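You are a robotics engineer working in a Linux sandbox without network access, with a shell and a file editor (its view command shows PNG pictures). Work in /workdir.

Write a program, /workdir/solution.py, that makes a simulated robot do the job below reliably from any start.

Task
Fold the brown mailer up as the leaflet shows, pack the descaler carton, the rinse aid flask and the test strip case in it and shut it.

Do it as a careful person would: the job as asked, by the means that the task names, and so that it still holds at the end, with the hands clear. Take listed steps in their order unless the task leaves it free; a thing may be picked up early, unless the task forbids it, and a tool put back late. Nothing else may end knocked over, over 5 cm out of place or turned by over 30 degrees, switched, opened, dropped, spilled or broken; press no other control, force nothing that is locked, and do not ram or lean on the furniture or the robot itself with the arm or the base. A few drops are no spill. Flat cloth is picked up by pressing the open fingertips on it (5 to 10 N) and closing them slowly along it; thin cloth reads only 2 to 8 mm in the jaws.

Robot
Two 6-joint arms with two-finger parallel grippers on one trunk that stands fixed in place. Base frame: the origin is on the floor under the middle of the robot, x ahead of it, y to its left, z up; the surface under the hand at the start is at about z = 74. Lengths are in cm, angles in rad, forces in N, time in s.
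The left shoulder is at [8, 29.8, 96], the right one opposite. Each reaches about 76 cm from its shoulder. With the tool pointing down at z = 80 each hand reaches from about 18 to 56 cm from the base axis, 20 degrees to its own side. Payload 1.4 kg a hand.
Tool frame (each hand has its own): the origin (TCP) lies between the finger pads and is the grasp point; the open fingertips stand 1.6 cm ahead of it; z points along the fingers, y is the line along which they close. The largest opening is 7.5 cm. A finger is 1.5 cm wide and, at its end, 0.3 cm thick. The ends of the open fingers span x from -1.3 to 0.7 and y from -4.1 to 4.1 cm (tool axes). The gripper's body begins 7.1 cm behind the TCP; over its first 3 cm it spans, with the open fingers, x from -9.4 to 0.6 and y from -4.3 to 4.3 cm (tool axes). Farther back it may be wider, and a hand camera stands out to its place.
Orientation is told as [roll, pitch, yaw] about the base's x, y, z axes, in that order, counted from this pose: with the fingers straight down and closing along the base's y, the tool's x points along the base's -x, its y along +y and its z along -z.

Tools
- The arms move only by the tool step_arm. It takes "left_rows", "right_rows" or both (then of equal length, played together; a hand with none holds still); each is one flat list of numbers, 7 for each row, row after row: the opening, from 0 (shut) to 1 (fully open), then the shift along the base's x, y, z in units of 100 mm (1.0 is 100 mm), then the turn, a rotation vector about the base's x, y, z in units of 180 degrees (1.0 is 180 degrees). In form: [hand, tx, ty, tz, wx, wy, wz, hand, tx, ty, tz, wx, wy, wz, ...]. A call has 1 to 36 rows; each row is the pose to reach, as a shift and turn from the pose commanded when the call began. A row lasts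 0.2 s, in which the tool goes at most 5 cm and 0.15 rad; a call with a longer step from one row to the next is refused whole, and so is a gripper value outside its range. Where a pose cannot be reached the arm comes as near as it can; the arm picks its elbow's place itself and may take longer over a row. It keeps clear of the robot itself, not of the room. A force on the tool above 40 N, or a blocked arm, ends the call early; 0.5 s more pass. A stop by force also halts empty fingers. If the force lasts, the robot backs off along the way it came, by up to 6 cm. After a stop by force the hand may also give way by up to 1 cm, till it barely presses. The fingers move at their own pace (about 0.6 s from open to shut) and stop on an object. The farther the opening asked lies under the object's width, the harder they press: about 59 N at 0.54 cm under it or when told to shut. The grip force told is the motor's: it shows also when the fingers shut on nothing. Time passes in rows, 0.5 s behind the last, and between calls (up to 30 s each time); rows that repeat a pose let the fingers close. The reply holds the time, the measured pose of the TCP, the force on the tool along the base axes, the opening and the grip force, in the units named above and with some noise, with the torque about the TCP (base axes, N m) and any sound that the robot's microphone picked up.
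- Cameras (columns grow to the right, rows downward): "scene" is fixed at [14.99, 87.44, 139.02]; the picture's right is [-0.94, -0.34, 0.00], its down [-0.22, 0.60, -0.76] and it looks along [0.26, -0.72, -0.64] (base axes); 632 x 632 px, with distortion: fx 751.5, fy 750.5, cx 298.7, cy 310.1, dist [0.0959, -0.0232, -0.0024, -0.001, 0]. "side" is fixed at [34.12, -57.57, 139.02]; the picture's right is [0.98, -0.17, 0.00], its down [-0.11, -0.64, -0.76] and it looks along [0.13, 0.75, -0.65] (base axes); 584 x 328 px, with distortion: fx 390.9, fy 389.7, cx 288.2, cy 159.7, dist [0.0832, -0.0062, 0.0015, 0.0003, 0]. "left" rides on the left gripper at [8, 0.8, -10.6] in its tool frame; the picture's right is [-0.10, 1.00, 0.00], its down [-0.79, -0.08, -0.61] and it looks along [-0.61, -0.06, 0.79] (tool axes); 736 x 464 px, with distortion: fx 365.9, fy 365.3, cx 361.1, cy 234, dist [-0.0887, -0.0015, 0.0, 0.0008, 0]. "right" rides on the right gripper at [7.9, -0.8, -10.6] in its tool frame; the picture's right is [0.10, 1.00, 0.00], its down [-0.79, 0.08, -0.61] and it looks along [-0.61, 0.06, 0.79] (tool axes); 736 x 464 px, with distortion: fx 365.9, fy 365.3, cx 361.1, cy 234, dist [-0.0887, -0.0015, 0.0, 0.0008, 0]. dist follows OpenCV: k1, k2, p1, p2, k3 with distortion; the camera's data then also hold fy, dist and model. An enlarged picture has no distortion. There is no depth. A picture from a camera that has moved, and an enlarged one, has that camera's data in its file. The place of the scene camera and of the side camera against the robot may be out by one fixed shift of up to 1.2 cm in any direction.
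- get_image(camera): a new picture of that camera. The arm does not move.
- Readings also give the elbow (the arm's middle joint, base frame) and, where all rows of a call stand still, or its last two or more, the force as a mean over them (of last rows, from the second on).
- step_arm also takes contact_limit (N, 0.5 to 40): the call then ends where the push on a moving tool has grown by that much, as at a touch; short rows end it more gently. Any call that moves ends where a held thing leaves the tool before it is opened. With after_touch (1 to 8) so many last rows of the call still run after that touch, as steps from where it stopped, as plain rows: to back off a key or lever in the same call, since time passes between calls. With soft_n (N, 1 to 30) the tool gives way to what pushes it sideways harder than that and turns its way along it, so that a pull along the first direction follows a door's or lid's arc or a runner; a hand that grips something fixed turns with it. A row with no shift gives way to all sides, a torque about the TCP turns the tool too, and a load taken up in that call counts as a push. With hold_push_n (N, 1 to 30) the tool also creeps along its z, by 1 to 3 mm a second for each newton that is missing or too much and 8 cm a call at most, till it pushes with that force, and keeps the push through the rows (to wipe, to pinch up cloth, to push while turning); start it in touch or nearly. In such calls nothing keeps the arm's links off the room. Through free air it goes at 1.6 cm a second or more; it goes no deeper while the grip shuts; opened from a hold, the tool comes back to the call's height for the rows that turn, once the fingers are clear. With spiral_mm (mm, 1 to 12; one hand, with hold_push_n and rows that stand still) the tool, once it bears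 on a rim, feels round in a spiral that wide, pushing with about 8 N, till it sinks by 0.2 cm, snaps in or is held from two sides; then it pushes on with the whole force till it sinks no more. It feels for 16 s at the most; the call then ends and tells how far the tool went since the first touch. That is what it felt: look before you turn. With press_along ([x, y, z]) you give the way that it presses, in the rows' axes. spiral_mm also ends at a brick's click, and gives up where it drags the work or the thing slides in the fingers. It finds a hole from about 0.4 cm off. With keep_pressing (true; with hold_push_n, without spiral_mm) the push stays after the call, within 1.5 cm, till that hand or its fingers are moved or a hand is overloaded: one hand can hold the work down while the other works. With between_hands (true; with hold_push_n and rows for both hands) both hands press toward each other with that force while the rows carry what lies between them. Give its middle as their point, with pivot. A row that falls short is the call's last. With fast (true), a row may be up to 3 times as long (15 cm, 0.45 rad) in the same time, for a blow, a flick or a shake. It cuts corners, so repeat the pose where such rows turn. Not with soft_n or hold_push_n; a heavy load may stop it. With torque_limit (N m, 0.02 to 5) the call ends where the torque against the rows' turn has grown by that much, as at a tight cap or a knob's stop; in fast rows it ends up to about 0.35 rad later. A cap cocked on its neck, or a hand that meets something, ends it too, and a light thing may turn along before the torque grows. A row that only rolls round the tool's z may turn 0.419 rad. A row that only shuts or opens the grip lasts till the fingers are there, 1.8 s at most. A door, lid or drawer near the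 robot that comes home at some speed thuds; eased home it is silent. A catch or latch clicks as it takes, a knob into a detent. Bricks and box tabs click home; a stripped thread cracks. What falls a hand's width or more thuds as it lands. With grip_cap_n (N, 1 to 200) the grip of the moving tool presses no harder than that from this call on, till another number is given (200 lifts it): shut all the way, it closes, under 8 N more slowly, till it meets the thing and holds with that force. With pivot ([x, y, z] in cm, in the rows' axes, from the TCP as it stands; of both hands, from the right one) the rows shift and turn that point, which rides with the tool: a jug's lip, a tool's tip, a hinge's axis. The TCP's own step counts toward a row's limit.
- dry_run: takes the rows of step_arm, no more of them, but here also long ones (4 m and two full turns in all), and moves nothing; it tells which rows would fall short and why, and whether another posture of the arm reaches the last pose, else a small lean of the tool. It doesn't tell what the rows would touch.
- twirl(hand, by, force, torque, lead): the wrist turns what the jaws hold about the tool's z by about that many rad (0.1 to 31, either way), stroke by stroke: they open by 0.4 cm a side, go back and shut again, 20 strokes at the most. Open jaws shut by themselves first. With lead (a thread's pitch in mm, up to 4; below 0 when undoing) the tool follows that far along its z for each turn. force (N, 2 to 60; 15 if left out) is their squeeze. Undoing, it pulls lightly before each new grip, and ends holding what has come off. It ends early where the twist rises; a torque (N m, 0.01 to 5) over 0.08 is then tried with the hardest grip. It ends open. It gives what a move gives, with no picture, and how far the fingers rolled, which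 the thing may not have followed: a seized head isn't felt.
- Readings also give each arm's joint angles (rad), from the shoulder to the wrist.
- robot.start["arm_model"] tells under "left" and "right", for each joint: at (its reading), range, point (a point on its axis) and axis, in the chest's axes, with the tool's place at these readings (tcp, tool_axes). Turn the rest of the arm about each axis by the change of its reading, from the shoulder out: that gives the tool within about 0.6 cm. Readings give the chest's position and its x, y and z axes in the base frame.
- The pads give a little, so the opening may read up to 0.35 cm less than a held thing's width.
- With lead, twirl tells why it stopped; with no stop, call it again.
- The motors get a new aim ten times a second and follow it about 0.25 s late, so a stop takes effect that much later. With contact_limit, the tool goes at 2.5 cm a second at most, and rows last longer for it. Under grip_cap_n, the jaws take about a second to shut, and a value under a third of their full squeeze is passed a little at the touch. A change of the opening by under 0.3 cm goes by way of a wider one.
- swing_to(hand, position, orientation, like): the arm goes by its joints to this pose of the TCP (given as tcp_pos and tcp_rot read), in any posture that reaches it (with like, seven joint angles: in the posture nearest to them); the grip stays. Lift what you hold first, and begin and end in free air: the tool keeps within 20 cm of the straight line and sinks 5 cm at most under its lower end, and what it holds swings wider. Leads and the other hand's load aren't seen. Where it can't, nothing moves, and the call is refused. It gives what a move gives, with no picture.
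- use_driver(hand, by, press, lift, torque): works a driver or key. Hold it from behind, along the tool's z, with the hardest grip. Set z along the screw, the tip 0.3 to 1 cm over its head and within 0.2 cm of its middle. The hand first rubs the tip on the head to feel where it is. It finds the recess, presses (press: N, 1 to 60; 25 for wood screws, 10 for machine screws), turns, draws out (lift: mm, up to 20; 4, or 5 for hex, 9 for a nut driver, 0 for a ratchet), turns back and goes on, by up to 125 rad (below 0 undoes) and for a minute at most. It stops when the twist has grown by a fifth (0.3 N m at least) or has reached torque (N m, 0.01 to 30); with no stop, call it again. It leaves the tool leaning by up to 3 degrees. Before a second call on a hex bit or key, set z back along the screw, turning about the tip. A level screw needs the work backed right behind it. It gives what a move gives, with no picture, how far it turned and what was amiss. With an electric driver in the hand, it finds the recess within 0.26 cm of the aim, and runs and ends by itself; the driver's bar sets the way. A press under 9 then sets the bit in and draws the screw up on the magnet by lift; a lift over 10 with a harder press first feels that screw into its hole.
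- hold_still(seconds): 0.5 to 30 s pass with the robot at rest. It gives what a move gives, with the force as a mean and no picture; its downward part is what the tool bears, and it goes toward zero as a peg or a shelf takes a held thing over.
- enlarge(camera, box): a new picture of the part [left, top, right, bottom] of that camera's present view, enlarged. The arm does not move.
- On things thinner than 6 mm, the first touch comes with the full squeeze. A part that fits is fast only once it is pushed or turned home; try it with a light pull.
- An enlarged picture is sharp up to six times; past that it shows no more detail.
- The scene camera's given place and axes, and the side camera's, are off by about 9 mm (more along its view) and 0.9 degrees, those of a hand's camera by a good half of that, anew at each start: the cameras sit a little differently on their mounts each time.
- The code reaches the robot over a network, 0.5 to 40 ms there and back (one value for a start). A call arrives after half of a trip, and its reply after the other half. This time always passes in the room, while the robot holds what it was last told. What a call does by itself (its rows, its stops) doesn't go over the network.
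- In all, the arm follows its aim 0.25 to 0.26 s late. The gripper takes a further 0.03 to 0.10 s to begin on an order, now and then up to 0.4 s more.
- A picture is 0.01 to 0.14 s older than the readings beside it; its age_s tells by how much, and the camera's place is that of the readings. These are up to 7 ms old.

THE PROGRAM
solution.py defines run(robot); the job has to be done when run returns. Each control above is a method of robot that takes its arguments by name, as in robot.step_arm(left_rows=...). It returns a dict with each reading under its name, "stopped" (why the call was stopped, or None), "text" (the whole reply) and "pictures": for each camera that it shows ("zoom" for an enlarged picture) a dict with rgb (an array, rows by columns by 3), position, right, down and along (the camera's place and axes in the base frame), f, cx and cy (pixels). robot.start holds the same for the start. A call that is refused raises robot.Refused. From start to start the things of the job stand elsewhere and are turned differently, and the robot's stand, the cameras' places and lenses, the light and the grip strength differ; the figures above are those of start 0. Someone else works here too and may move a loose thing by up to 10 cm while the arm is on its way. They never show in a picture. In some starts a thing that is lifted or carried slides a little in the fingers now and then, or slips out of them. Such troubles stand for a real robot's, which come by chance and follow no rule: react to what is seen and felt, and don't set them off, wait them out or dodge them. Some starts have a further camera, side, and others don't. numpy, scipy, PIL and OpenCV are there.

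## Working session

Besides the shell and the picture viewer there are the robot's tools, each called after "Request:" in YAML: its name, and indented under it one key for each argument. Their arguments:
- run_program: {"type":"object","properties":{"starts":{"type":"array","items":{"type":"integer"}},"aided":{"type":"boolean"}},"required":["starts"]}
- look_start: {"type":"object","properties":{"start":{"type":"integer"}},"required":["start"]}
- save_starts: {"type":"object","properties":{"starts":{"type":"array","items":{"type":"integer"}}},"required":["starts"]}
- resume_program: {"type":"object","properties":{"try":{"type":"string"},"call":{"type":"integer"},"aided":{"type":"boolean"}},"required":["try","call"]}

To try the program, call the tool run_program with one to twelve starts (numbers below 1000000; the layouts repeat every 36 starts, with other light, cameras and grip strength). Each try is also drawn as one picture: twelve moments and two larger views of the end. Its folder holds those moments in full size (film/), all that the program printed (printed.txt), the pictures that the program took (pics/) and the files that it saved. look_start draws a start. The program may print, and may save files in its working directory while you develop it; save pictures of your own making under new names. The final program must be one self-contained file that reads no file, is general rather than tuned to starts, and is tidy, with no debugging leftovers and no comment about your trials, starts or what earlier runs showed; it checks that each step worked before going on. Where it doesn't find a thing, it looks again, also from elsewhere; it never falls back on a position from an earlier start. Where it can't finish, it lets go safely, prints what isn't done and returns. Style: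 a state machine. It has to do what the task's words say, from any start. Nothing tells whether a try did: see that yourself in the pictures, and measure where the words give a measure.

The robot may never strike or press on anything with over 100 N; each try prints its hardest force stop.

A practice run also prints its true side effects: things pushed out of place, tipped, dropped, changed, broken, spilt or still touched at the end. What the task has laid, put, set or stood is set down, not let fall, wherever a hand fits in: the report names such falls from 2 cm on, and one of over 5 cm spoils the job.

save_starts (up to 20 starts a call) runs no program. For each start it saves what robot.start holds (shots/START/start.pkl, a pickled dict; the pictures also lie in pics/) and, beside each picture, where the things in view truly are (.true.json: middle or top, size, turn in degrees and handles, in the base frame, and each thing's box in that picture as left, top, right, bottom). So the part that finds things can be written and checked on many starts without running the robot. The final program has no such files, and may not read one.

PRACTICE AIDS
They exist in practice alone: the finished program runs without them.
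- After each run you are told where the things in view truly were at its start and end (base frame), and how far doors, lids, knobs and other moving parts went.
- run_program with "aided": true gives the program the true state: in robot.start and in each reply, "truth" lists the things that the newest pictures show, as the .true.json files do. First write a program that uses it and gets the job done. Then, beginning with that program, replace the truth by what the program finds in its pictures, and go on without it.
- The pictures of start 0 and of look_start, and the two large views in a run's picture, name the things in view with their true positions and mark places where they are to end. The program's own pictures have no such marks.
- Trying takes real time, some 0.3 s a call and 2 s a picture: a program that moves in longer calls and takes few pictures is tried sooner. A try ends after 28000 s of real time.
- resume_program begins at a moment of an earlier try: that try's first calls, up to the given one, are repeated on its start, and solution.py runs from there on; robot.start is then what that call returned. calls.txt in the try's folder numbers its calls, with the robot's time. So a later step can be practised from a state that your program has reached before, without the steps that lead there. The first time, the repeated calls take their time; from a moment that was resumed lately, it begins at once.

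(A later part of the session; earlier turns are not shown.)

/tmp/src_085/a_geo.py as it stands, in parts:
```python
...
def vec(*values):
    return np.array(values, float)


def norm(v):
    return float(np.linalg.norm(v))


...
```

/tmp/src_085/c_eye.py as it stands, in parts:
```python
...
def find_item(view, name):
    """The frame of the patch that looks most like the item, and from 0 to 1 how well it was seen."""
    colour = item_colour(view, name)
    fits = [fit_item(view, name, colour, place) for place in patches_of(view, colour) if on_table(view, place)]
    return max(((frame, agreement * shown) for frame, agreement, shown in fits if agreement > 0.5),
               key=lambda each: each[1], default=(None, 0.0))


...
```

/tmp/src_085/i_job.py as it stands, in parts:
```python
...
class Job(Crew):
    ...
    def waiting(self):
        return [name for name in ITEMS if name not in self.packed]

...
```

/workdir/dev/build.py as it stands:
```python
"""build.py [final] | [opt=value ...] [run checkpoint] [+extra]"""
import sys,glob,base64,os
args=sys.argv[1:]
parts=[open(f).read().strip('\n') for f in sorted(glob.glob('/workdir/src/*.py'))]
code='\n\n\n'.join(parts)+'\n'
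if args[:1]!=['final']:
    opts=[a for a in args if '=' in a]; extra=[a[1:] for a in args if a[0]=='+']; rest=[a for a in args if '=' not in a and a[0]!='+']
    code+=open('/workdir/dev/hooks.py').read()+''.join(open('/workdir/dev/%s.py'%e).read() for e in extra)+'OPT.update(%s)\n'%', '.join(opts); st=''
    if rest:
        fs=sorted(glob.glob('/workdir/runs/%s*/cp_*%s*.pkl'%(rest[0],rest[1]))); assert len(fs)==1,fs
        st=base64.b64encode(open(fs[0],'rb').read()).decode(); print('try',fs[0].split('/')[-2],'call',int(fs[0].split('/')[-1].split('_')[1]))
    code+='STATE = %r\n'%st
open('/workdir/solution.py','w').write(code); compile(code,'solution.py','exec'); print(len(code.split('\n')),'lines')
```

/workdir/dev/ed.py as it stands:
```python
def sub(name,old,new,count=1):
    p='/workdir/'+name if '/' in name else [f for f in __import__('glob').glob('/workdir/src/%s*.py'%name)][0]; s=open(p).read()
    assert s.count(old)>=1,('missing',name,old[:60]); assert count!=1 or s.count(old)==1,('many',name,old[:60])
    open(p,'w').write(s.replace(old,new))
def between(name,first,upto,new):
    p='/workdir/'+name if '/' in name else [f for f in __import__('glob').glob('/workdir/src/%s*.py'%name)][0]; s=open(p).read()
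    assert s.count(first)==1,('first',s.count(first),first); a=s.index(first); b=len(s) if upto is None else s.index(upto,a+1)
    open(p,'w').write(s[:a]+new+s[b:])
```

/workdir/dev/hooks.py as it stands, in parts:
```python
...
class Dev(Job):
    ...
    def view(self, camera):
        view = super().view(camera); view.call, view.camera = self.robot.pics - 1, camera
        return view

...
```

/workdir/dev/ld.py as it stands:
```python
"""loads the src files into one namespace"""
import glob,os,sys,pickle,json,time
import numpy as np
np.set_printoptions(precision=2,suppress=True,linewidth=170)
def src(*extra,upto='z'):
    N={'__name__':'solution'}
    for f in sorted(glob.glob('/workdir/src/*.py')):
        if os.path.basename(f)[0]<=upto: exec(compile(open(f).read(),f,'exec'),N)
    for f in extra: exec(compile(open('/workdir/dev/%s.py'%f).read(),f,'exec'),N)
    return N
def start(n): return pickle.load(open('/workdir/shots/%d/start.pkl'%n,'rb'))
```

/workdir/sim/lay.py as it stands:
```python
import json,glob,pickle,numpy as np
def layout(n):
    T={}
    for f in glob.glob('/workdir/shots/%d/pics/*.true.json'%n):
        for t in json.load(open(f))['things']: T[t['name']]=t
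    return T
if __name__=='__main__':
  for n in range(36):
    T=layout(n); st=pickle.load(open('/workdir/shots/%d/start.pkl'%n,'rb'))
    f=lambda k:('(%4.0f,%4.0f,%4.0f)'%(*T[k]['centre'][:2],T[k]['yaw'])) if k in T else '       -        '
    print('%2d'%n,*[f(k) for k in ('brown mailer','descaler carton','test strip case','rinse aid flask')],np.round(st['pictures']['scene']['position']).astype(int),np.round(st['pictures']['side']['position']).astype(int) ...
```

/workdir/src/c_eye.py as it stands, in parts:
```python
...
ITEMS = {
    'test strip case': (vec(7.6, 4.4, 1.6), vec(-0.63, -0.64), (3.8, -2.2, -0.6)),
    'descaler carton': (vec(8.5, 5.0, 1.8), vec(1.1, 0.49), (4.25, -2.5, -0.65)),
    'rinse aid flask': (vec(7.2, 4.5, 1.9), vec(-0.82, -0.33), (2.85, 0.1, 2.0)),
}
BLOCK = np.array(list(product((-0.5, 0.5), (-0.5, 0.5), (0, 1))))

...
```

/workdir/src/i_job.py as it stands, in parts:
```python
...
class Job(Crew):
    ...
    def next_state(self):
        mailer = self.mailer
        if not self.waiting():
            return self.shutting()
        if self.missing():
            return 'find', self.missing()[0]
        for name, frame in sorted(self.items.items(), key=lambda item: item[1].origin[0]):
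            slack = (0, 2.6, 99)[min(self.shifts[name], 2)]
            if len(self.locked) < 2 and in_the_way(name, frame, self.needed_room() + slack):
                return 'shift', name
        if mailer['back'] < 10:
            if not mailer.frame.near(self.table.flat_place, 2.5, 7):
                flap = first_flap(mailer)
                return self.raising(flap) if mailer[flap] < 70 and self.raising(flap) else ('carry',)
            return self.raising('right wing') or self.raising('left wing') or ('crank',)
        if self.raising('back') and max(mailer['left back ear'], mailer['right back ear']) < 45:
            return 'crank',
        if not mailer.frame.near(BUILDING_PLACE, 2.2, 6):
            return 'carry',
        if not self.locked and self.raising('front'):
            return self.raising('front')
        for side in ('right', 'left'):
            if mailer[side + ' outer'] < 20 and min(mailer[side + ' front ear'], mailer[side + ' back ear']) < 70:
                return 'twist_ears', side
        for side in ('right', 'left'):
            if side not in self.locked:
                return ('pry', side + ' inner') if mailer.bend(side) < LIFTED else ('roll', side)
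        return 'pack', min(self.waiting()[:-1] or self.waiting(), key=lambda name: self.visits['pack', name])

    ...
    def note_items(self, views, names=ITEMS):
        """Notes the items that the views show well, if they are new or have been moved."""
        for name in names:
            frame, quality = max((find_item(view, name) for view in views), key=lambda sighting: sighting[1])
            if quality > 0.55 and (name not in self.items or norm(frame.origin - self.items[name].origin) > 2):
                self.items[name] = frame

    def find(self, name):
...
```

```bash
cd /workdir; P=runs/085_start114/pics; sim/run dev/mont.py 4 330 view/v.png $P/452_left.png $P/453_right.png $P/455_left.png $P/457_left.png $P/458_right.png $P/460_left.png $P/478_left.png $P/479_right.png $P/481_left.png $P/484_left.png $P/485_right.png $P/487_left.png $P/490_left.png $P/491_right.png $P/493_left.png $P/496_left.png; sed -n 347,441p src/c_eye.py
```

```text
def item_corners(name, frame):
    return frame.points(BLOCK * ITEMS[name][0])


def item_colour(view, name):
    """From 0 to 1, how well each pixel has the item's colour."""
    colour = ITEMS[name][1].astype(np.float32)
    depth = view.chroma @ colour / (colour @ colour)
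    astray = np.abs(view.chroma @ (colour[::-1] * (1, -1)).astype(np.float32)) / (colour @ colour)
    least = 0.6 if colour[0] > 0 else 0.35
    pure = np.clip(2 - astray / (0.03 + 0.07 * np.abs(depth)), 0, 1)
    return np.clip((depth - least) / 0.15, 0, 1) * pure * view.inside


def patches_of(view, colour):
    """Rough places of the patches of a colour that have about the size of an item."""
    patches = cv2.morphologyEx((colour > 0.5).astype(np.uint8), cv2.MORPH_CLOSE, np.ones((5, 5)))
    _, _, sizes, middles = cv2.connectedComponentsWithStats(patches)
    places = view.on_level(middles[1:], TABLE + 1.4)
    areas = sizes[1:, 4] * (np.linalg.norm(places - view.place, axis=1) / view.f) ** 2
    return [place for area, place in zip(areas, places) if 4 < area < 70 and 12 < place[0] < 85
            and abs(place[1]) < 60 and (place - view.place) @ view.axes[:, 2] > 0]


def fit_item(view, name, colour, near):
    """The item's frame near a rough place, how well it fits the picture, and the share of it in plain view."""
    size, _, (half, start, end) = ITEMS[name]
    label = np.array([(x, y, size[2]) for x in (-half, half) for y in (start, end)])
    scale = view.f / norm(near - view.place)
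    corner = np.nan_to_num(view.pixels(near)) - 9 * scale
    left, top = np.clip(corner, 0, np.array(view.card.shape[::-1]) - 9).astype(int)
    window = np.s_[top:top + int(18 * scale), left:left + int(18 * scale)]
    lettering = cv2.getStructuringElement(cv2.MORPH_ELLIPSE, (2 * int(0.35 * scale) + 1,) * 2)
    colour = cv2.morphologyEx(colour[window].astype(np.float32), cv2.MORPH_CLOSE, lettering)
    evidence = colour - (1 - colour) * view.clear[window]

    def coloured(values):
        frame, canvas = Frame(*values), np.zeros(view.card.shape, np.uint8)
        view.paint(canvas, item_corners(name, frame))
        view.paint(canvas, frame.points(label), 0)
        return canvas[window]

    def score(values):
        canvas = coloured(values)
        return cv2.mean(evidence, canvas)[0] * cv2.countNonZero(canvas)

    starts = sorted(((*Frame(*near[:2], yaw).points(aside * Y)[:2], yaw)
                     for yaw, aside in product(range(0, 360, 15), (-0.7, 0, 0.7))), key=score)
    fits = [climb(score, first, (0.8, 0.8, 10), 4) for first in starts[-2:]]
    fits += [climb(score, values + (0, 0, 180), (0.8, 0.8, 10), 4) for values, _ in fits]
    values, _ = max(fits, key=lambda fit: fit[1])
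    frame, canvas = Frame(*values), coloured(values)
    agreement = (colour * canvas).sum() / max(np.maximum(colour, canvas * view.clear[window]).sum(), 1)
    spots = frame.points(np.array(list(product(np.linspace(-0.6, 0.6, 5), (-0.6, 0, 0.6), (1,)))) * size)
    return frame, agreement, lookup(view.clear, view.pixels(spots)[None]).mean()


def bare_table(view, points):
    """For each point, 1 where the view shows the grey table, -1 where it shows something else, else 0."""
    pixels = view.pixels(points)[None]
    grey = np.abs(lookup(view.chroma, pixels)[0, :, 0]) < 0.08
    return np.where(lookup(view.clear, pixels)[0] > 0.99, 2 * grey - 1, 0)


def on_table(view, place):
    ring = Frame(*place[:2], 0).points([(7 * cos(angle), 7 * sin(angle), 0) for angle in range(0, 360, 10)])
    around = bare_table(view, ring)
    return (around > 0).sum() > 0.6 * (around < 0).sum()


def find_item(view, name):
    """The frame of the patch that looks most like the item, and from 0 to 1 how well it was seen."""
    colour = item_colour(view, name)
    fits = [fit_item(view, name, colour, place) for place in patches_of(view, colour) if on_table(view, place)]
    return max(((frame, agreement * shown) for frame, agreement, shown in fits if agreement > 0.5),
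               key=lambda each: each[1], default=(None, 0.0))


def follow_item(view, name, known):
    """The frame of an item that is expected near a known frame and may be partly out of the picture; or None."""
    frame, agreement, shown = fit_item(view, name, item_colour(view, name), known.origin)
    if agreement < 0.55 or shown < 0.19:
        return None
    return Frame(*frame.origin[:2], known.yaw + wrap(2 * (frame.yaw - known.yaw)) / 2)


def shows_inside(view, name, frame):
    """Whether the item's colour is seen through the opening of a box with this frame."""
    opening, middle = np.zeros(view.card.shape, np.uint8), frame.points(3 * Z)
    view.paint(opening, frame.points([(x, y, WALL) for x in (-9, 9) for y in (-5, 5)]))
    return (item_colour(view, name) * opening).sum() * (norm(middle - view.place) / view.f) ** 2 > 4
```

View /workdir/view/v.png

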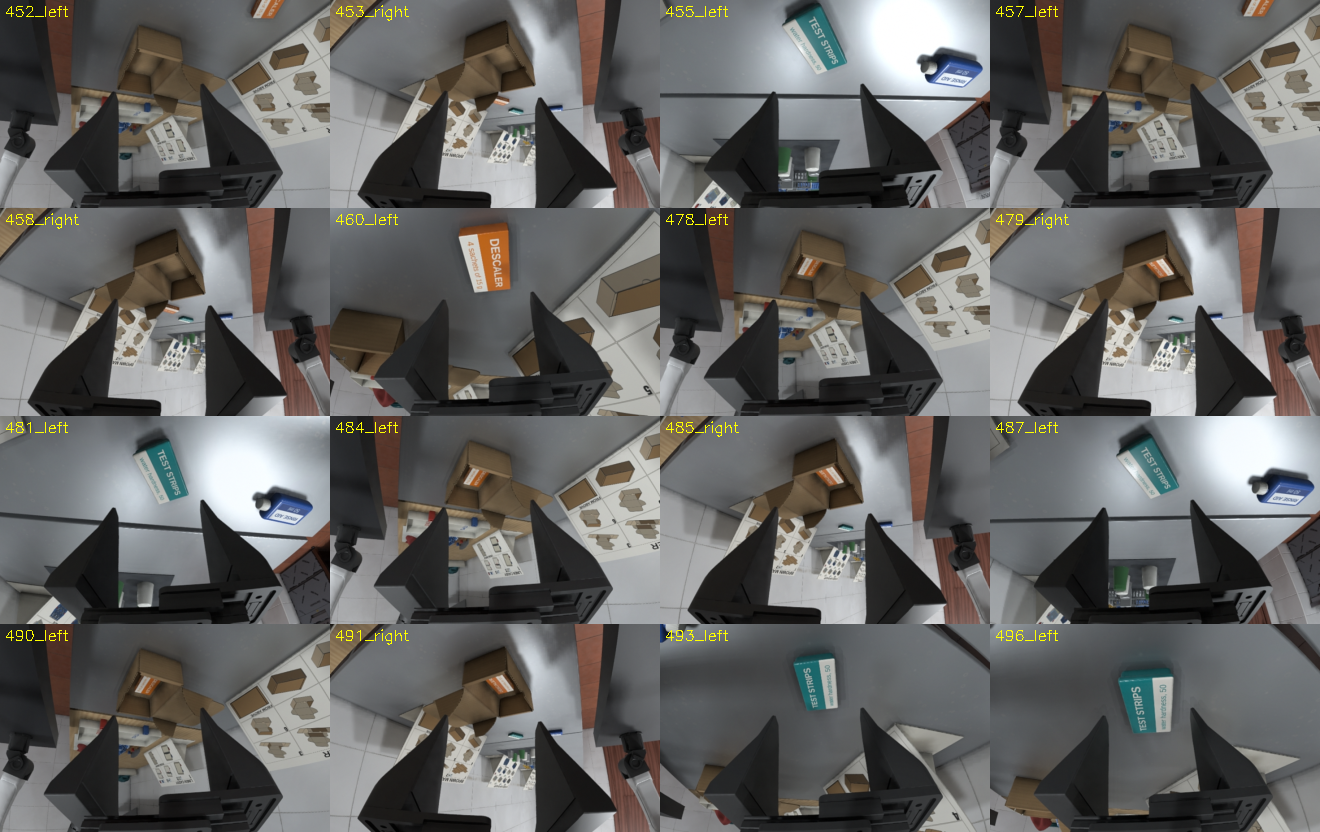

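```bash
cd /workdir; sim/run - <<'E'
from ed import *
sub('c', """    'test strip case': (vec(7.6, 4.4, 1.6), vec(-0.63, -0.64), (3.8, -2.2, -0.6)),
    'descaler carton': (vec(8.5, 5.0, 1.8), vec(1.1, 0.49), (4.25, -2.5, -0.65)),
    'rinse aid flask': (vec(7.2, 4.5, 1.9), vec(-0.82, -0.33), (2.85, 0.1, 2.0)),
""", """    'descaler carton': (vec(8.5, 5.0, 1.8), vec(1.1, 0.49), (4.25, -2.5, -0.65)),
    'rinse aid flask': (vec(7.2, 4.5, 1.9), vec(-0.82, -0.33), (2.85, 0.1, 2.0)),
    'test strip case': (vec(7.6, 4.4, 1.6), vec(-0.63, -0.64), (3.8, -2.2, -0.6)),
""")
sub('i', """min(self.waiting()[:-1] or self.waiting(), key=lambda name: self.visits['pack', name])""",
 """min(self.waiting(), key=lambda name: self.visits['pack', name] // 5)""")
sub('i', """            frame, quality = max((find_item(view, name) for view in views), key=lambda sighting: sighting[1])
            if quality > 0.55 and (name not in self.items or norm(frame.origin - self.items[name].origin) > 2):
                self.items[name] = frame
""", """            frame, quality, view = max(((*find_item(view, name), view) for view in views), key=lambda each: each[1])
            if quality > 0.55:
                doubt = max(2, (norm(frame.origin - view.place) / 22) ** 2)
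                if name not in self.items or norm(frame.origin - self.items[name].origin) > doubt:
                    self.items[name] = frame
""")
E
grep -n "ITEMS" src/*.py dev/hooks.py | cut -c1-170; sed -n 80,200p dev/hooks.py
```

```text
src/c_eye.py:341:ITEMS = {
src/c_eye.py:350:    return frame.points(BLOCK * ITEMS[name][0])
src/c_eye.py:355:    colour = ITEMS[name][1].astype(np.float32)
src/c_eye.py:375:    size, _, (half, start, end) = ITEMS[name]
src/f_moves.py:257:    size = ITEMS[name][0]
src/f_moves.py:266:    behind = np.abs(toward) @ ITEMS[name][0] / 2 + 1.9
src/g_plan.py:187:    half = ITEMS[name][0] / 2 + 1.9 * X * name.endswith('flask')
src/i_job.py:125:        return [name for name in ITEMS if name not in self.packed]
src/i_job.py:173:        for name in ITEMS:
src/i_job.py:195:    def note_items(self, views, names=ITEMS):
src/i_job.py:376:        if abs(self.width(hand) - ITEMS[name][0][1]) > 0.9:
src/i_job.py:425:        floor = CARD + sum(ITEMS[each][0][2] for each in self.packed)
dev/hooks.py:87:        for n in ('brown mailer', *ITEMS):
dev/hooks.py:161:    def note_items(self, views, names=ITEMS):
dev/hooks.py:176:            self.log('  shift', self.shift_xy, 'yaw %.1f' % wrap(self.mailer.frame.yaw - true.frame.yaw), 'true items', {k[:4]: (self.robot.truth[k]['cen
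        return Mailer(Frame(*(vec(*m['centre'][:2]) + self.shift_xy[:2]), m['yaw']), [0] + [T.get(OLD[n], {}).get('now', 0) for n in NAMES[1:]])

    def changes(self):
        T, out = self.robot.truth, []
        for n in NAMES[1:]:
            if OLD[n] in self.robot.fresh and abs(T[OLD[n]]['now'] - self.shown.get(n, 0)) > 1.5:
                self.shown[n] = T[OLD[n]]['now']; out.append('%s%.0f' % (SHORT[n], self.shown[n]))
        for n in ('brown mailer', *ITEMS):
            if n in self.robot.fresh:
                now = vec(*T[n]['centre'], T[n]['yaw'] / 7, T[n].get('tilt', 0) / 7)
                if norm(now - self.shown.get(n, 0)) > 0.25:
                    self.shown[n] = now; out.append('%s%s y%.0f t%.0f' % (n.split()[-1], T[n]['centre'], T[n]['yaw'], T[n].get('tilt', 0)))
        return ' '.join(out)

    def caller(self):
        names = [(f.name, f.lineno) for f in traceback.extract_stack()[:-2]]
        names = [x for x in names[[x[0] for x in names].index('step') + 2:] if x[0] not in ('play', 'do', 'look')] if any(x[0] == 'step' for x in names) else names[-2:]
        return '>'.join(x[0] for x in names[-2:]) + (':%d' % (names[0][1] % 1000) if names else '')

    def hand_text(self, h):
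        a = self.mailer.frame.axes.T if self.mailer else np.eye(3)
        return '%s e%s F%s w%.2f' % (h[0], np.round(a @ self.error(h), 1), np.round(a @ self.reading[h + '_force']), self.width(h))

    def call(self, control, **arguments):
        super().call(control, **arguments)
        for l in self.reading['text'].split('\n'):
            if any(w in l for w in ('stopped', 'heard', 'out of reach', 'sound')):
                self.log('   **', l.replace('; the commanded pose is now the measured one', ''))

    def play(self, paths, **manner):
        if OPT.get('calls') and self.robot.n > OPT['calls']:
            raise Halt('calls')
        try:
            super().play(paths, **manner)
        finally:
            self.log('  ', self.caller(), *[self.hand_text(h) for h in paths], '|', self.changes())

    def do(self, hand, path, **manner):
        if OPT.get('fine') and len(path) > 2 and any(f.name in OPT['fine'] for f in traceback.extract_stack()):
            hold = manner.pop('hold', 0)
            for i, pose in enumerate(path):
                super().do(hand, [pose], **manner, hold=hold * (i == len(path) - 1))
        else:
            super().do(hand, path, **manner)

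    def settle(self, hand, *a):
        super().settle(hand, *a); self.log('   settle', self.hand_text(hand), '|', self.changes())

    def wait(self, seconds):
        super().wait(seconds); self.log('   wait', seconds, '|', self.changes())

    def view(self, camera):
        view = super().view(camera); view.call, view.camera = self.robot.pics - 1, camera
        return view

    def record(self, kind, **data):
        data.update(kind=kind, calibration=self.calibration, truth=self.robot.truth, shift=self.shift_xy, n=self.robot.n, where=self.caller(),
                    reading={k: v for k, v in self.reading.items() if k not in ('pictures', 'truth')})
        open('%s_%04d.pkl' % (kind, self.robot.n), 'wb').write(freeze(data))

    def look(self, cameras, reach=1.0, doubted=()):
        guess, shapes, first = self.mailer, self.shapes, self.robot.pics
        extra = [c for c in ('scene', *HANDS) if c not in cameras] if OPT['extra'] and self.robot.truth else []
        for c in extra:
            self.robot.get_image(camera=c)
        t0 = time.process_time()
        failed = not super().look(cameras, reach, doubted)
        self.record('look', cameras=list(cameras), calls=dict(zip([*extra, *cameras], range(first, first + 9))), guess=guess, shapes=shapes, reach=reach, result=self.mailer, first=first)
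        true = self.true_mailer()
        self.log('  look', self.caller(), 'FAILED' if failed else '', mailer_text(self.mailer), 'cpu %.1f' % (time.process_time() - t0))
        if true is not None:
            off = {n: self.mailer[n] - true[n] for n in NAMES[1:]}
            d = true.frame.local(self.mailer.frame.origin)
            bad = failed or not true.frame.near(self.mailer.frame, 1.2, 4) or max(abs(v) for n, v in off.items() if not n.endswith(('top', 'inner'))) > 9 or any(
                abs(off[h + ' top'] + off[h + ' inner']) > (5 if true[h + ' inner'] < 20 else 15) for h in HANDS)
            self.log('       off (%.2f %.2f %.1f)' % (d[0], d[1], wrap(self.mailer.frame.yaw - true.frame.yaw)), shape_text(off), 'BAD' * bad, 'OVERRIDE' * (bad and OPT['override']), '|', self.changes())
            if bad and OPT['override']:
                near = true.frame.near(self.mailer.frame, 1.2, 4) and not failed
                self.mailer, self.shapes, failed = true.moved(self.mailer.frame) if near else true, [], False
        return not failed

    def note_items(self, views, names=ITEMS):
        before = dict(self.items)
        super().note_items(views, names)
        for k, f in self.items.items():
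            if f is not before.get(k):
                self.log('  item', k, '%.1f %.1f %.0f' % (*f.origin[:2], f.yaw), 'true', self.robot.truth.get(k, {}).get('centre'))

    def survey(self):
        super().survey()
        true = self.true_mailer()
        c = self.calibration
        self.log('  offsets', *[c.offsets[h] / DEG for h in HANDS], 'mounts', *[c.mounts[h] for h in HANDS])
        self.log('  mailer', mailer_text(self.mailer), 'items', {k[:4]: '%.1f %.1f %.0f' % (*f.origin[:2], f.yaw) for k, f in self.items.items()}, 'flat', self.table.flat_place.origin)
        if true is not None:
            self.shift_xy = self.shift_xy + self.mailer.frame.origin - true.frame.origin
            self.log('  shift', self.shift_xy, 'yaw %.1f' % wrap(self.mailer.frame.yaw - true.frame.yaw), 'true items', {k[:4]: (self.robot.truth[k]['centre'], self.robot.truth[k]['yaw']) for k in ITEMS if k in self.robot.truth})

    def checkpoint(self, name, state):
        data = {k: v for k, v in self.__dict__.items() if k not in ('robot', 'file', 'reading', 'views')}
        open('cp_%04d_%s.pkl' % (self.robot.n, name.replace(' ', '_')), 'wb').write(freeze(dict(data=data, state=state, n=self.robot.n, t=self.robot.t, truth=self.robot.truth)))

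    def step(self, state):
        if state[0] not in ('inspect', 'recover'):
            if state[0] == OPT['stop'] or OPT['until'] and self.robot.t > OPT['until']:
                self.checkpoint(' '.join(state), state)
                raise Halt(state)
            self.story.append('%s@%.0f' % (state[0][:5] + ''.join('.' + ''.join(w[0] for w in s.split()) for s in state[1:]), self.robot.t))
        self.checkpoint(' '.join(state), state)
        self.log('STATE', *state)
        after = super().step(state)
        if after == ('recover',):
            self.log('SETBACK'); self.story.append('!')
        return after


def run(robot):
    job, state = Dev(robot), ('survey',)
    job.story = []
    globals().update(OPT.get('g', {}))
    if STATE:
```

```bash
cd /workdir; timeout 500 sim/run dev/ideal.py 3 2>&1 | tail -5 | cut -c1-400; python3 dev/build.py
```

```text
  File "/workdir/src/i_job.py", line 200, in note_items
    doubt = max(2, (norm(frame.origin - view.place) / 22) ** 2)
                                        ^^^^^^^^^^
AttributeError: 'NoneType' object has no attribute 'place'
3 surve t9 cpu3 | 
2764 lines
```

```bash
cd /workdir; grep -n -E "view|find_item" dev/ideal.py | cut -c1-200
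```

```text
12:        N['find_item']=lambda view,name,floor=0:(s.true[name],1.0) if name in s.true else (None,0)
13:        N['follow_item']=lambda view,name,known:(lambda f:Frame(*f.origin[:2],known.yaw+wrap(2*(f.yaw-known.yaw))/2))(s.true[name])
28:    def view(s,c): return None
29:    def look(s,*a): s.shapes=[]; s.views=[None]; s.t+=1; return True
```

```bash
cd /workdir; sed -i "s/def view(s,c): return None/def view(s,c): return type('V',(),dict(place=np.array([30.,0,100])))/; s/s.views=\[None\]/s.views=[s.view(0)]/" dev/ideal.py; timeout 500 sim/run dev/ideal.py 3 2>&1 | tail -5 | cut -c1-600; grep -n "None" dev/ideal.py | cut -c1-200
```

```text
3 surve shift.raf shift.dc shift.tsc F carry RW LW crank carry SIDES pack.dc pack.raf pack.tsc LID t841 cpu12 | OK; 
12:        N['find_item']=lambda view,name,floor=0:(s.true[name],1.0) if name in s.true else (None,0)
33:        else: s.true.pop(s.held,None)
```

Request:
run_program:
  starts: [124,125,126,127,128,129,130,131,132,133,134,135]
  aided: true

```text
start 124: the program ran to its end; ended at 1023 s after 651 calls; force stops 2, the hardest at 40 N; side effects: none; picture: runs/086_start124/film.png
truly, at the start (base frame, cm): brown mailer middle [33.6, 2.4, 74.1], turned -75.0 degrees; descaler carton middle [48.3, -22.0, 74.9], turned 89.0 degrees; brown mailer inside top [34.0, 2.5, 74.3], turned -75.0 degrees; rinse aid flask middle [49.9, 36.8, 75.0], turned -110.0 degrees; test strip case middle [26.3, -20.4, 74.8], turned 115.0 degrees; brown mailer left outer wall middle [30.1, 15.2, 74.1], turned to -0.0 degrees (shut 90.0, open 0.0); brown mailer left wall top middle [29.1, 18.9, 74.1], turned to 0.0 degrees (shut 90.0, open 0.0); brown mailer left back ear middle [38.9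, 16.2, 74.1], turned to 0.0 degrees (shut 90.0, open 0.0); brown mailer left front ear middle [22.1, 11.6, 74.1], turned to -0.0 degrees (shut 90.0, open 0.0); brown mailer left inner wall middle [28.1, 22.5, 74.1], turned to 0.0 degrees (shut 90.0, open 0.0); brown mailer right front ear middle [28.3, -11.4, 74.1], turned to -0.0 degrees (shut 90.0, open 0.0); brown mailer right wall top middle [38.1, -14.1, 74.1], turned to 0.0 degrees (shut 90.0, open 0.0); brown mailer right outer wall middle [37.1, -10.4, 74.1], turned to -0.0 degrees (shut 90.0, open 0.0); brown mailer right inner wall middle [39.1, -17.7, 74.1], turned to 0.0 degrees (shut 90.0, open 0.0); brown mailer back wall middle [42.2, 4.7, 74.1], turned to -0.0 degrees (shut 90.0, open 0.0); brown mailer front wall middle [25.1, 0.1, 74.1], turned to 0.0 degrees (shut 90.0, open 0.0)
truly, at the end (base frame, cm): brown mailer middle [39.8, 8.6, 74.1], turned -9.0 degrees; descaler carton middle [39.9, 9.1, 75.2], turned 172.0 degrees; brown mailer inside top [39.9, 9.0, 74.3], turned -9.0 degrees; rinse aid flask middle [38.9, 8.8, 77.1], turned 171.0 degrees; test strip case middle [40.1, 9.0, 78.9], turned -9.0 degrees; brown mailer left wall top middle [30.4, 10.1, 81.1], turned to 83.4 degrees (shut 90.0, open 0.0); brown mailer left back ear middle [30.9, 13.2, 77.6], turned to 89.5 degrees (shut 90.0, open 0.0); brown mailer left lid wing middle [31.9, 10.5, 78.3], turned to 102.7 degrees (shut 90.0, open 0.0); brown mailer lid middle [39.9, 9.1, 80.8], turned to 95.1 degrees (shut 90.0, open 0.0); brown mailer back wall middle [40.7, 14.1, 77.6], turned to 87.4 degrees (shut 90.0, open 0.0); brown mailer left inner wall middle [30.8, 10.1, 77.7], turned to 95.9 degrees (shut 90.0, open 0.0);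 brown mailer left outer wall middle [30.1, 10.2, 77.6], turned to 89.6 degrees (shut 90.0, open 0.0); brown mailer left front ear middle [29.9, 6.9, 77.6], turned to 89.5 degrees (shut 90.0, open 0.0); brown mailer right wall top middle [49.2, 7.1, 81.1], turned to 82.8 degrees (shut 90.0, open 0.0); brown mailer tuck flap middle [39.0, 3.8, 77.5], turned to 84.0 degrees (shut 90.0, open 0.0); brown mailer front wall middle [38.9, 3.1, 77.6], turned to 86.1 degrees (shut 90.0, open 0.0)
truly, parts that move: brown mailer left outer wall turns from 90 (shut) to 0 (open) degrees: -0 at the start, -2.2 to 90.4 on the way, 89.6 at the end; brown mailer left wall top turns from 90 (shut) to 0 (open) degrees: 0 at the start, -1.1 to 99.5 on the way, 83.4 at the end; brown mailer left back ear turns from 90 (shut) to 0 (open) degrees: 0 at the start, -27.9 to 149.3 on the way, 89.5 at the end; brown mailer left front ear turns from 90 (shut) to 0 (open) degrees: -0 at the start, -26.1 to 155.4 on the way, 89.5 at the end; brown mailer left inner wall turns from 90 (shut) to 0 (open) degrees: 0 at the start, 0 to 111.6 on the way, 95.9 at the end; brown mailer right front ear turns from 90 (shut) to 0 (open) degrees: -0 at the start, -26.1 to 155 on the way, 89.5 at the end; brown mailer right wall top turns from 90 (shut) to 0 (open) degrees: 0 at the start, -1.4 to 100.3 on the way, 82.8 at the end; brown mailer right outer wall turns from 90 (shut) to 0 (open) degrees: -0 at the start, -3.9 to 90.4 on the way, 89.6 at the end
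shift test strip case: an arm was stopped
pry front: an arm was stopped
The mailer is packed and shut.
surve@0 shift.tsc@57 ! shift.dc@98 pry.lw@125 fold.lw@154 carry@208 pry.rw@232 fold.rw@254 fold.lw@303 crank@346 carry@392 pry.f@413 ! pry.f@430 fold.f@452 twist.r@510 twist.l@589 pry.ri@663 roll.r@682 pry.li@739 roll.l@759 pack.dc@814 pack.raf@846 pack.tsc@884 carry@911 creas@932 tuck_@963 end t1023

start 125: the program ran to its end; ended at 1009 s after 659 calls; force stops 1, the hardest at 40 N; side effects: none; picture: runs/086_start125/film.png
truly, at the start (base frame, cm): brown mailer middle [51.5, 5.4, 74.1], turned 60.0 degrees; descaler carton middle [43.2, -28.7, 74.9], turned -20.0 degrees; brown mailer inside top [51.2, 5.6, 74.3], turned 60.0 degrees; rinse aid flask middle [38.4, 37.2, 75.0], turned -66.0 degrees; test strip case middle [53.6, -18.5, 74.8], turned 168.0 degrees; brown mailer left inner wall middle [41.1, -12.6, 74.1], turned to 0.0 degrees (shut 90.0, open 0.0); brown mailer left wall top middle [43.0, -9.4, 74.1], turned to 0.0 degrees (shut 90.0, open 0.0); brown mailer left outer wall middle [44.9, -6.2, 74.1], turned to -0.0 degrees (shut 90.0, open 0.0); brown mailer left back ear middle [38.0, -0.6, 74.1], turned to 0.0 degrees (shut 90.0, open 0.0); brown mailer lid middle [36.3, 14.2, 74.1], turned to -0.0 degrees (shut 90.0, open 0.0); brown mailer tuck flap middle [29.1, 18.3, 74.1], turned to -0.0 degrees (shut 90.0, open 0.0); brown mailer left lid wing middle [30.7, 4.4, 74.1], turned to 0.0 degrees (shut 90.0, open 0.0); brown mailer left front ear middle [53.1, -9.3, 74.1], turned to -0.0 degrees (shut 90.0, open 0.0); brown mailer back wall middle [43.9, 9.8, 74.1], turned to -0.0 degrees (shut 90.0, open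 0.0); brown mailer right lid wing middle [42.0, 23.9, 74.1], turned to 0.0 degrees (shut 90.0, open 0.0); brown mailer right back ear middle [50.0, 20.0, 74.1], turned to 0.0 degrees (shut 90.0, open 0.0)
truly, at the end (base frame, cm): brown mailer middle [38.3, 5.8, 74.1], turned -13.0 degrees; brown mailer inside top [38.4, 6.1, 74.3], turned -13.0 degrees; rinse aid flask middle [39.4, 5.9, 77.1], turned -13.0 degrees; test strip case middle [38.8, 6.6, 78.9], turned -15.0 degrees; brown mailer left wall top middle [29.0, 7.9, 81.1], turned to 81.6 degrees (shut 90.0, open 0.0); brown mailer left back ear middle [29.8, 11.1, 77.7], turned to 89.4 degrees (shut 90.0, open 0.0); brown mailer left lid wing middle [30.6, 8.5, 78.3], turned to 101.7 degrees (shut 90.0, open 0.0); brown mailer lid middle [38.5, 6.5, 80.8], turned to 97.4 degrees (shut 90.0, open 0.0); brown mailer back wall middle [39.6, 11.3, 77.6], turned to 85.1 degrees (shut 90.0, open 0.0); brown mailer left inner wall middle [29.4, 7.8, 77.8], turned to 97.7 degrees (shut 90.0, open 0.0); brown mailer left outer wall middle [28.7, 8.0, 77.6], turned to 89.6 degrees (shut 90.0, open 0.0); brown mailer left front ear middle [28.3, 4.7, 77.6], turned to 89.4 degrees (shut 90.0, open 0.0); brown mailer right wall top middle [47.6, 3.6, 81.1], turned to 82.6 degrees (shut 90.0, open 0.0); brown mailer tuck flap middle [37.3, 1.1, 77.5], turned to 81.5 degrees (shut 90.0, open 0.0); brown mailer front wall middle [37.1, 0.2, 77.6], turned to 85.1 degrees (shut 90.0, open 0.0); brown mailer right lid wing middle [46.7, 4.7, 78.3], turned to 97.0 degrees (shut 90.0, open 0.0)
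truly, parts that move: brown mailer left inner wall turns from 90 (shut) to 0 (open) degrees: 0 at the start, 0 to 106.8 on the way, 97.7 at the end; brown mailer left wall top turns from 90 (shut) to 0 (open) degrees: 0 at the start, -1.3 to 100.5 on the way, 81.6 at the end; brown mailer left outer wall turns from 90 (shut) to 0 (open) degrees: -0 at the start, -0.5 to 90.4 on the way, 89.6 at the end; brown mailer left back ear turns from 90 (shut) to 0 (open) degrees: 0 at the start, -1 to 150.5 on the way, 89.4 at the end; brown mailer lid turns from 90 (shut) to 0 (open) degrees: -0 at the start, -135.9 to 97.4 on the way, 97.4 at the end; brown mailer tuck flap turns from 90 (shut) to 0 (open) degrees: -0 at the start, -0 to 114.6 on the way, 81.5 at the end; brown mailer left lid wing turns from 90 (shut) to 0 (open) degrees: 0 at the start, 0 to 172 on the way, 101.7 at the end; brown mailer left front ear turns from 90 (shut) to 0 (open) degrees: -0 at the start, -23.6 to 155 on the way, 89.4 at the end
shift rinse aid flask: the rinse aid flask lies elsewhere now
crank: an arm was stopped
crank: no hand can fold the back wall
crank: no hand can fold the back wall
The mailer is packed and shut.
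surve@0 shift.raf@57 ! shift.raf@66 shift.dc@90 shift.tsc@113 pry.rw@140 fold.rw@163 carry@218 pry.f@245 fold.f@271 carry@334 pry.lw@352 fold.lw@375 crank@430 ! crank@466 ! crank@466 ! twist.r@466 twist.l@549 pry.ri@626 roll.r@649 pry.li@705 roll.l@724 pack.dc@782 pack.raf@815 pack.tsc@851 carry@883 creas@907 tuck_@938 end t1009

start 126: the program ran to its end; ended at 949 s after 632 calls; force stops 0; side effects: none; picture: runs/086_start126/film.png
truly, at the start (base frame, cm): brown mailer middle [41.7, -4.7, 74.1], turned -97.0 degrees; descaler carton middle [62.0, -37.6, 74.9], turned 60.0 degrees; brown mailer inside top [42.1, -4.8, 74.3], turned -97.0 degrees; rinse aid flask middle [41.5, 27.5, 75.0], turned -128.0 degrees; test strip case middle [67.5, -25.0, 74.8], turned 147.0 degrees; brown mailer right front ear middle [31.6, -15.4, 74.1], turned to -0.0 degrees (shut 90.0, open 0.0); brown mailer right wall top middle [39.5, -21.7, 74.1], turned to 0.0 degrees (shut 90.0, open 0.0); brown mailer right outer wall middle [40.0, -17.9, 74.1], turned to -0.0 degrees (shut 90.0, open 0.0); brown mailer right inner wall middle [39.0, -25.4, 74.1], turned to 0.0 degrees (shut 90.0, open 0.0); brown mailer left front ear middle [34.7, 8.2, 74.1], turned to -0.0 degrees (shut 90.0, open 0.0); brown mailer front wall middle [33.0, -3.6, 74.1], turned to 0.0 degrees (shut 90.0, open 0.0); brown mailer right back ear middle [48.8, -17.6, 74.1], turned to 0.0 degrees (shut 90.0, open 0.0); brown mailer left outer wall middle [43.5, 8.5, 74.1], turned to -0.0 degrees (shut 90.0, open 0.0); brown mailer left wall top middle [44.0, 12.2, 74.1], turned to 0.0 degrees (shut 90.0, open 0.0); brown mailer back wall middle [50.5, -5.9, 74.1], turned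 to -0.0 degrees (shut 90.0, open 0.0); brown mailer left inner wall middle [44.5, 15.9, 74.1], turned to 0.0 degrees (shut 90.0, open 0.0)
truly, at the end (base frame, cm): brown mailer middle [38.8, 7.4, 74.1], turned -14.0 degrees; descaler carton middle [39.1, 7.4, 75.2], turned 165.0 degrees; brown mailer inside top [38.9, 7.8, 74.3], turned -14.0 degrees; rinse aid flask middle [38.1, 7.8, 77.1], turned 163.0 degrees; test strip case middle [39.2, 7.4, 78.9], turned -16.0 degrees; brown mailer left wall top middle [29.6, 9.7, 81.1], turned to 82.8 degrees (shut 90.0, open 0.0); brown mailer left back ear middle [30.3, 12.6, 77.5], turned to 89.5 degrees (shut 90.0, open 0.0); brown mailer left lid wing middle [31.0, 9.7, 78.3], turned to 101.6 degrees (shut 90.0, open 0.0); brown mailer left inner wall middle [30.0, 9.6, 77.7], turned to 96.6 degrees (shut 90.0, open 0.0); brown mailer left outer wall middle [29.3, 9.7, 77.6], turned to 89.6 degrees (shut 90.0, open 0.0); brown mailer lid middle [38.9, 7.7, 80.8], turned to 93.4 degrees (shut 90.0, open 0.0); brown mailer back wall middle [40.1, 12.7, 77.6], turned to 89.2 degrees (shut 90.0, open 0.0); brown mailer left front ear middle [28.8, 6.5, 77.6], turned to 89.5 degrees (shut 90.0, open 0.0); brown mailer tuck flap middle [37.7, 2.5, 77.5], turned to 86.0 degrees (shut 90.0, open 0.0); brown mailer right wall top middle [48.1, 5.2, 81.1], turned to 83.7 degrees (shut 90.0, open 0.0); brown mailer front wall middle [37.5, 1.9, 77.6], turned to 85.7 degrees (shut 90.0, open 0.0)
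truly, parts that move: brown mailer right front ear turns from 90 (shut) to 0 (open) degrees: -0 at the start, -14.7 to 155.3 on the way, 89.5 at the end; brown mailer right wall top turns from 90 (shut) to 0 (open) degrees: 0 at the start, -1.3 to 99.9 on the way, 83.7 at the end; brown mailer right outer wall turns from 90 (shut) to 0 (open) degrees: -0 at the start, -3.8 to 90.4 on the way, 89.6 at the end; brown mailer right inner wall turns from 90 (shut) to 0 (open) degrees: 0 at the start, -0.1 to 112.4 on the way, 95.7 at the end; brown mailer left front ear turns from 90 (shut) to 0 (open) degrees: -0 at the start, -14.7 to 155 on the way, 89.5 at the end; brown mailer front wall turns from 90 (shut) to 0 (open) degrees: 0 at the start, 0 to 142.2 on the way, 85.7 at the end; brown mailer right back ear turns from 90 (shut) to 0 (open) degrees: 0 at the start, -27.9 to 150.2 on the way, 89.5 at the end; brown mailer left outer wall turns from 90 (shut) to 0 (open) degrees: -0 at the start, -0.1 to 90.4 on the way, 89.6 at the end
The mailer is packed and shut.
surve@0 shift.raf@56 pry.f@86 fold.f@109 carry@161 pry.rw@182 fold.rw@203 pry.lw@252 fold.lw@273 crank@320 twist.r@364 twist.l@439 pry.ri@516 roll.r@536 pry.li@594 roll.l@614 pack.dc@671 pack.dc@671 shift.dc@671 pack.dc@702 pack.raf@740 pack.tsc@771 pack.tsc@771 shift.tsc@771 pack.tsc@802 carry@833 creas@857 tuck_@885 end t949

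start 127: the program ran to its end; ended at 934 s after 598 calls; force stops 0; side effects: none; picture: runs/086_start127/film.png
truly, at the start (base frame, cm): brown mailer middle [46.5, -2.4, 74.1], turned -77.0 degrees; descaler carton middle [38.3, -33.5, 74.9], turned -10.0 degrees; brown mailer inside top [46.9, -2.3, 74.3], turned -77.0 degrees; rinse aid flask middle [63.8, 25.1, 75.0], turned 17.0 degrees; test strip case middle [38.2, -24.9, 74.8], turned -149.0 degrees; brown mailer right front ear middle [40.7, -15.9, 74.1], turned to -0.0 degrees (shut 90.0, open 0.0); brown mailer right inner wall middle [51.2, -22.6, 74.1], turned to 0.0 degrees (shut 90.0, open 0.0); brown mailer right wall top middle [50.4, -19.0, 74.1], turned to 0.0 degrees (shut 90.0, open 0.0); brown mailer right outer wall middle [49.5, -15.3, 74.1], turned to -0.0 degrees (shut 90.0, open 0.0); brown mailer front wall middle [37.9, -4.4, 74.1], turned to 0.0 degrees (shut 90.0, open 0.0); brown mailer right back ear middle [57.7, -12.0, 74.1], turned to 0.0 degrees (shut 90.0, open 0.0); brown mailer left inner wall middle [41.8, 17.9, 74.1], turned to 0.0 degrees (shut 90.0, open 0.0); brown mailer back wall middle [55.1, -0.4, 74.1], turned to -0.0 degrees (shut 90.0, open 0.0); brown mailer left front ear middle [35.3, 7.3, 74.1], turned to -0.0 degrees (shut 90.0, open 0.0); brown mailer left wall top middle [42.6, 14.3, 74.1], turned to 0.0 degrees (shut 90.0, open 0.0); sauce pot middle [62.6, 73.8, 77.0], turned 90.0 degrees
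truly, at the end (base frame, cm): brown mailer middle [38.7, 9.1, 74.1], turned -7.0 degrees; descaler carton middle [38.9, 9.2, 75.2], turned 171.0 degrees; brown mailer inside top [38.7, 9.5, 74.3], turned -7.0 degrees; test strip case middle [38.7, 9.6, 78.9], turned 172.0 degrees; brown mailer left wall top middle [29.2, 10.3, 81.1], turned to 82.6 degrees (shut 90.0, open 0.0); brown mailer left back ear middle [29.6, 13.4, 77.6], turned to 89.5 degrees (shut 90.0, open 0.0); brown mailer left lid wing middle [30.6, 10.7, 78.3], turned to 101.7 degrees (shut 90.0, open 0.0); brown mailer lid middle [38.7, 9.5, 80.8], turned to 94.8 degrees (shut 90.0, open 0.0); brown mailer left inner wall middle [29.6, 10.3, 77.7], turned to 96.8 degrees (shut 90.0, open 0.0); brown mailer left outer wall middle [28.9, 10.4, 77.6], turned to 89.6 degrees (shut 90.0, open 0.0); brown mailer back wall middle [39.4, 14.6, 77.6], turned to 87.7 degrees (shut 90.0, open 0.0); brown mailer left front ear middle [28.8, 7.1, 77.6], turned to 89.5 degrees (shut 90.0, open 0.0); brown mailer tuck flap middle [38.0, 4.2, 77.5], turned to 84.4 degrees (shut 90.0, open 0.0); brown mailer right wall top middle [48.1, 7.8, 81.1], turned to 82.2 degrees (shut 90.0, open 0.0); brown mailer front wall middle [37.9, 3.5, 77.6], turned to 86.1 degrees (shut 90.0, open 0.0); brown mailer right lid wing middle [47.1, 8.6, 78.3], turned to 96.0 degrees (shut 90.0, open 0.0)
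truly, parts that move: brown mailer right front ear turns from 90 (shut) to 0 (open) degrees: -0 at the start, -13.5 to 154.5 on the way, 89.5 at the end; brown mailer right inner wall turns from 90 (shut) to 0 (open) degrees: 0 at the start, 0 to 113 on the way, 97.2 at the end; brown mailer right wall top turns from 90 (shut) to 0 (open) degrees: 0 at the start, -0.8 to 99.4 on the way, 82.2 at the end; brown mailer right outer wall turns from 90 (shut) to 0 (open) degrees: -0 at the start, -3.5 to 90.4 on the way, 89.6 at the end; brown mailer front wall turns from 90 (shut) to 0 (open) degrees: 0 at the start, 0 to 141.6 on the way, 86.1 at the end; brown mailer right back ear turns from 90 (shut) to 0 (open) degrees: 0 at the start, -17.2 to 149.9 on the way, 89.5 at the end; brown mailer left inner wall turns from 90 (shut) to 0 (open) degrees: 0 at the start, 0 to 113.1 on the way, 96.8 at the end; brown mailer back wall turns from 90 (shut) to 0 (open) degrees: -0 at the start, -0.2 to 142.7 on the way, 87.7 at the end
The mailer is packed and shut.
surve@0 shift.tsc@54 pry.f@86 fold.f@109 carry@170 pry.rw@193 fold.rw@214 pry.lw@269 fold.lw@289 crank@341 twist.r@390 twist.l@468 pry.ri@550 roll.r@571 pry.li@631 roll.l@651 pack.dc@713 pack.raf@749 pack.tsc@790 carry@819 creas@843 tuck_@873 end t934

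start 128: the program ran to its end; ended at 901 s after 584 calls; force stops 0; side effects: none; picture: runs/086_start128/film.png
truly, at the start (base frame, cm): brown mailer middle [41.6, -2.1, 74.1], turned -83.0 degrees; descaler carton middle [42.7, -38.3, 74.9], turned -108.0 degrees; brown mailer inside top [42.0, -2.0, 74.3], turned -83.0 degrees; rinse aid flask middle [62.6, 20.5, 75.0], turned 138.0 degrees; test strip case middle [63.7, -33.5, 74.8], turned 97.0 degrees; brown mailer left front ear middle [31.5, 8.6, 74.1], turned to -0.0 degrees (shut 90.0, open 0.0); brown mailer front wall middle [32.9, -3.2, 74.1], turned to -0.0 degrees (shut 90.0, open 0.0); brown mailer left outer wall middle [40.0, 11.1, 74.1], turned to -0.0 degrees (shut 90.0, open 0.0); brown mailer left wall top middle [39.5, 14.9, 74.1], turned to 0.0 degrees (shut 90.0, open 0.0); brown mailer left inner wall middle [39.1, 18.6, 74.1], turned to 0.0 degrees (shut 90.0, open 0.0); brown mailer right front ear middle [34.5, -15.0, 74.1], turned to -0.0 degrees (shut 90.0, open 0.0); brown mailer left back ear middle [48.8, 10.8, 74.1], turned to 0.0 degrees (shut 90.0, open 0.0); brown mailer back wall middle [50.4, -1.0, 74.1], turned to -0.0 degrees (shut 90.0, open 0.0); brown mailer right outer wall middle [43.3, -15.3, 74.1], turned to -0.0 degrees (shut 90.0, open 0.0); brown mailer right wall top middle [43.7, -19.0, 74.1], turned to 0.0 degrees (shut 90.0, open 0.0); brown mailer right back ear middle [51.7, -12.8, 74.1], turned to 0.0 degrees (shut 90.0, open 0.0)
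truly, at the end (base frame, cm): brown mailer middle [38.7, 9.0, 74.1], turned -12.0 degrees; descaler carton middle [38.8, 9.3, 75.2], turned 167.0 degrees; brown mailer inside top [38.8, 9.4, 74.3], turned -12.0 degrees; rinse aid flask middle [37.5, 9.6, 77.1], turned 164.0 degrees; test strip case middle [39.3, 9.0, 78.9], turned 169.0 degrees; brown mailer left wall top middle [29.4, 11.0, 81.1], turned to 82.9 degrees (shut 90.0, open 0.0); brown mailer left back ear middle [30.1, 14.0, 77.5], turned to 89.5 degrees (shut 90.0, open 0.0); brown mailer left lid wing middle [30.8, 11.2, 78.3], turned to 101.5 degrees (shut 90.0, open 0.0); brown mailer lid middle [38.8, 9.4, 80.8], turned to 94.4 degrees (shut 90.0, open 0.0); brown mailer left inner wall middle [29.8, 10.9, 77.7], turned to 96.5 degrees (shut 90.0, open 0.0); brown mailer left outer wall middle [29.1, 11.1, 77.6], turned to 89.6 degrees (shut 90.0, open 0.0); brown mailer back wall middle [39.9, 14.4, 77.6], turned to 88.1 degrees (shut 90.0, open 0.0); brown mailer left front ear middle [28.7, 7.8, 77.6], turned to 89.5 degrees (shut 90.0, open 0.0); brown mailer tuck flap middle [37.7, 4.2, 77.5], turned to 84.8 degrees (shut 90.0, open 0.0); brown mailer right wall top middle [48.0, 7.1, 81.1], turned to 83.9 degrees (shut 90.0, open 0.0); brown mailer front wall middle [37.6, 3.5, 77.6], turned to 85.8 degrees (shut 90.0, open 0.0)
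truly, parts that move: brown mailer left front ear turns from 90 (shut) to 0 (open) degrees: -0 at the start, -11.8 to 155.2 on the way, 89.5 at the end; brown mailer front wall turns from 90 (shut) to 0 (open) degrees: -0 at the start, -0 to 140.8 on the way, 85.8 at the end; brown mailer left outer wall turns from 90 (shut) to 0 (open) degrees: -0 at the start, -2.4 to 90.4 on the way, 89.6 at the end; brown mailer left wall top turns from 90 (shut) to 0 (open) degrees: 0 at the start, -0.7 to 98.6 on the way, 82.9 at the end; brown mailer left inner wall turns from 90 (shut) to 0 (open) degrees: 0 at the start, 0 to 108.5 on the way, 96.5 at the end; brown mailer right front ear turns from 90 (shut) to 0 (open) degrees: -0 at the start, -11.8 to 155 on the way, 89.5 at the end; brown mailer left back ear turns from 90 (shut) to 0 (open) degrees: 0 at the start, -26.8 to 149.7 on the way, 89.5 at the end; brown mailer back wall turns from 90 (shut) to 0 (open) degrees: -0 at the start, -0.1 to 146.2 on the way, 88.1 at the end
The mailer is packed and shut.
surve@0 pry.f@54 fold.f@79 carry@138 pry.rw@157 fold.rw@182 pry.lw@233 fold.lw@252 crank@301 twist.r@350 twist.l@429 pry.ri@506 roll.r@525 pry.li@582 roll.l@603 pack.dc@662 pack.raf@701 pack.tsc@737 pack.tsc@737 shift.tsc@737 drag.tsc@737 pack.tsc@756 carry@786 creas@808 tuck_@838 end t901

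start 129: the program ran to its end; ended at 892 s after 588 calls; force stops 0; side effects: none; picture: runs/086_start129/film.png
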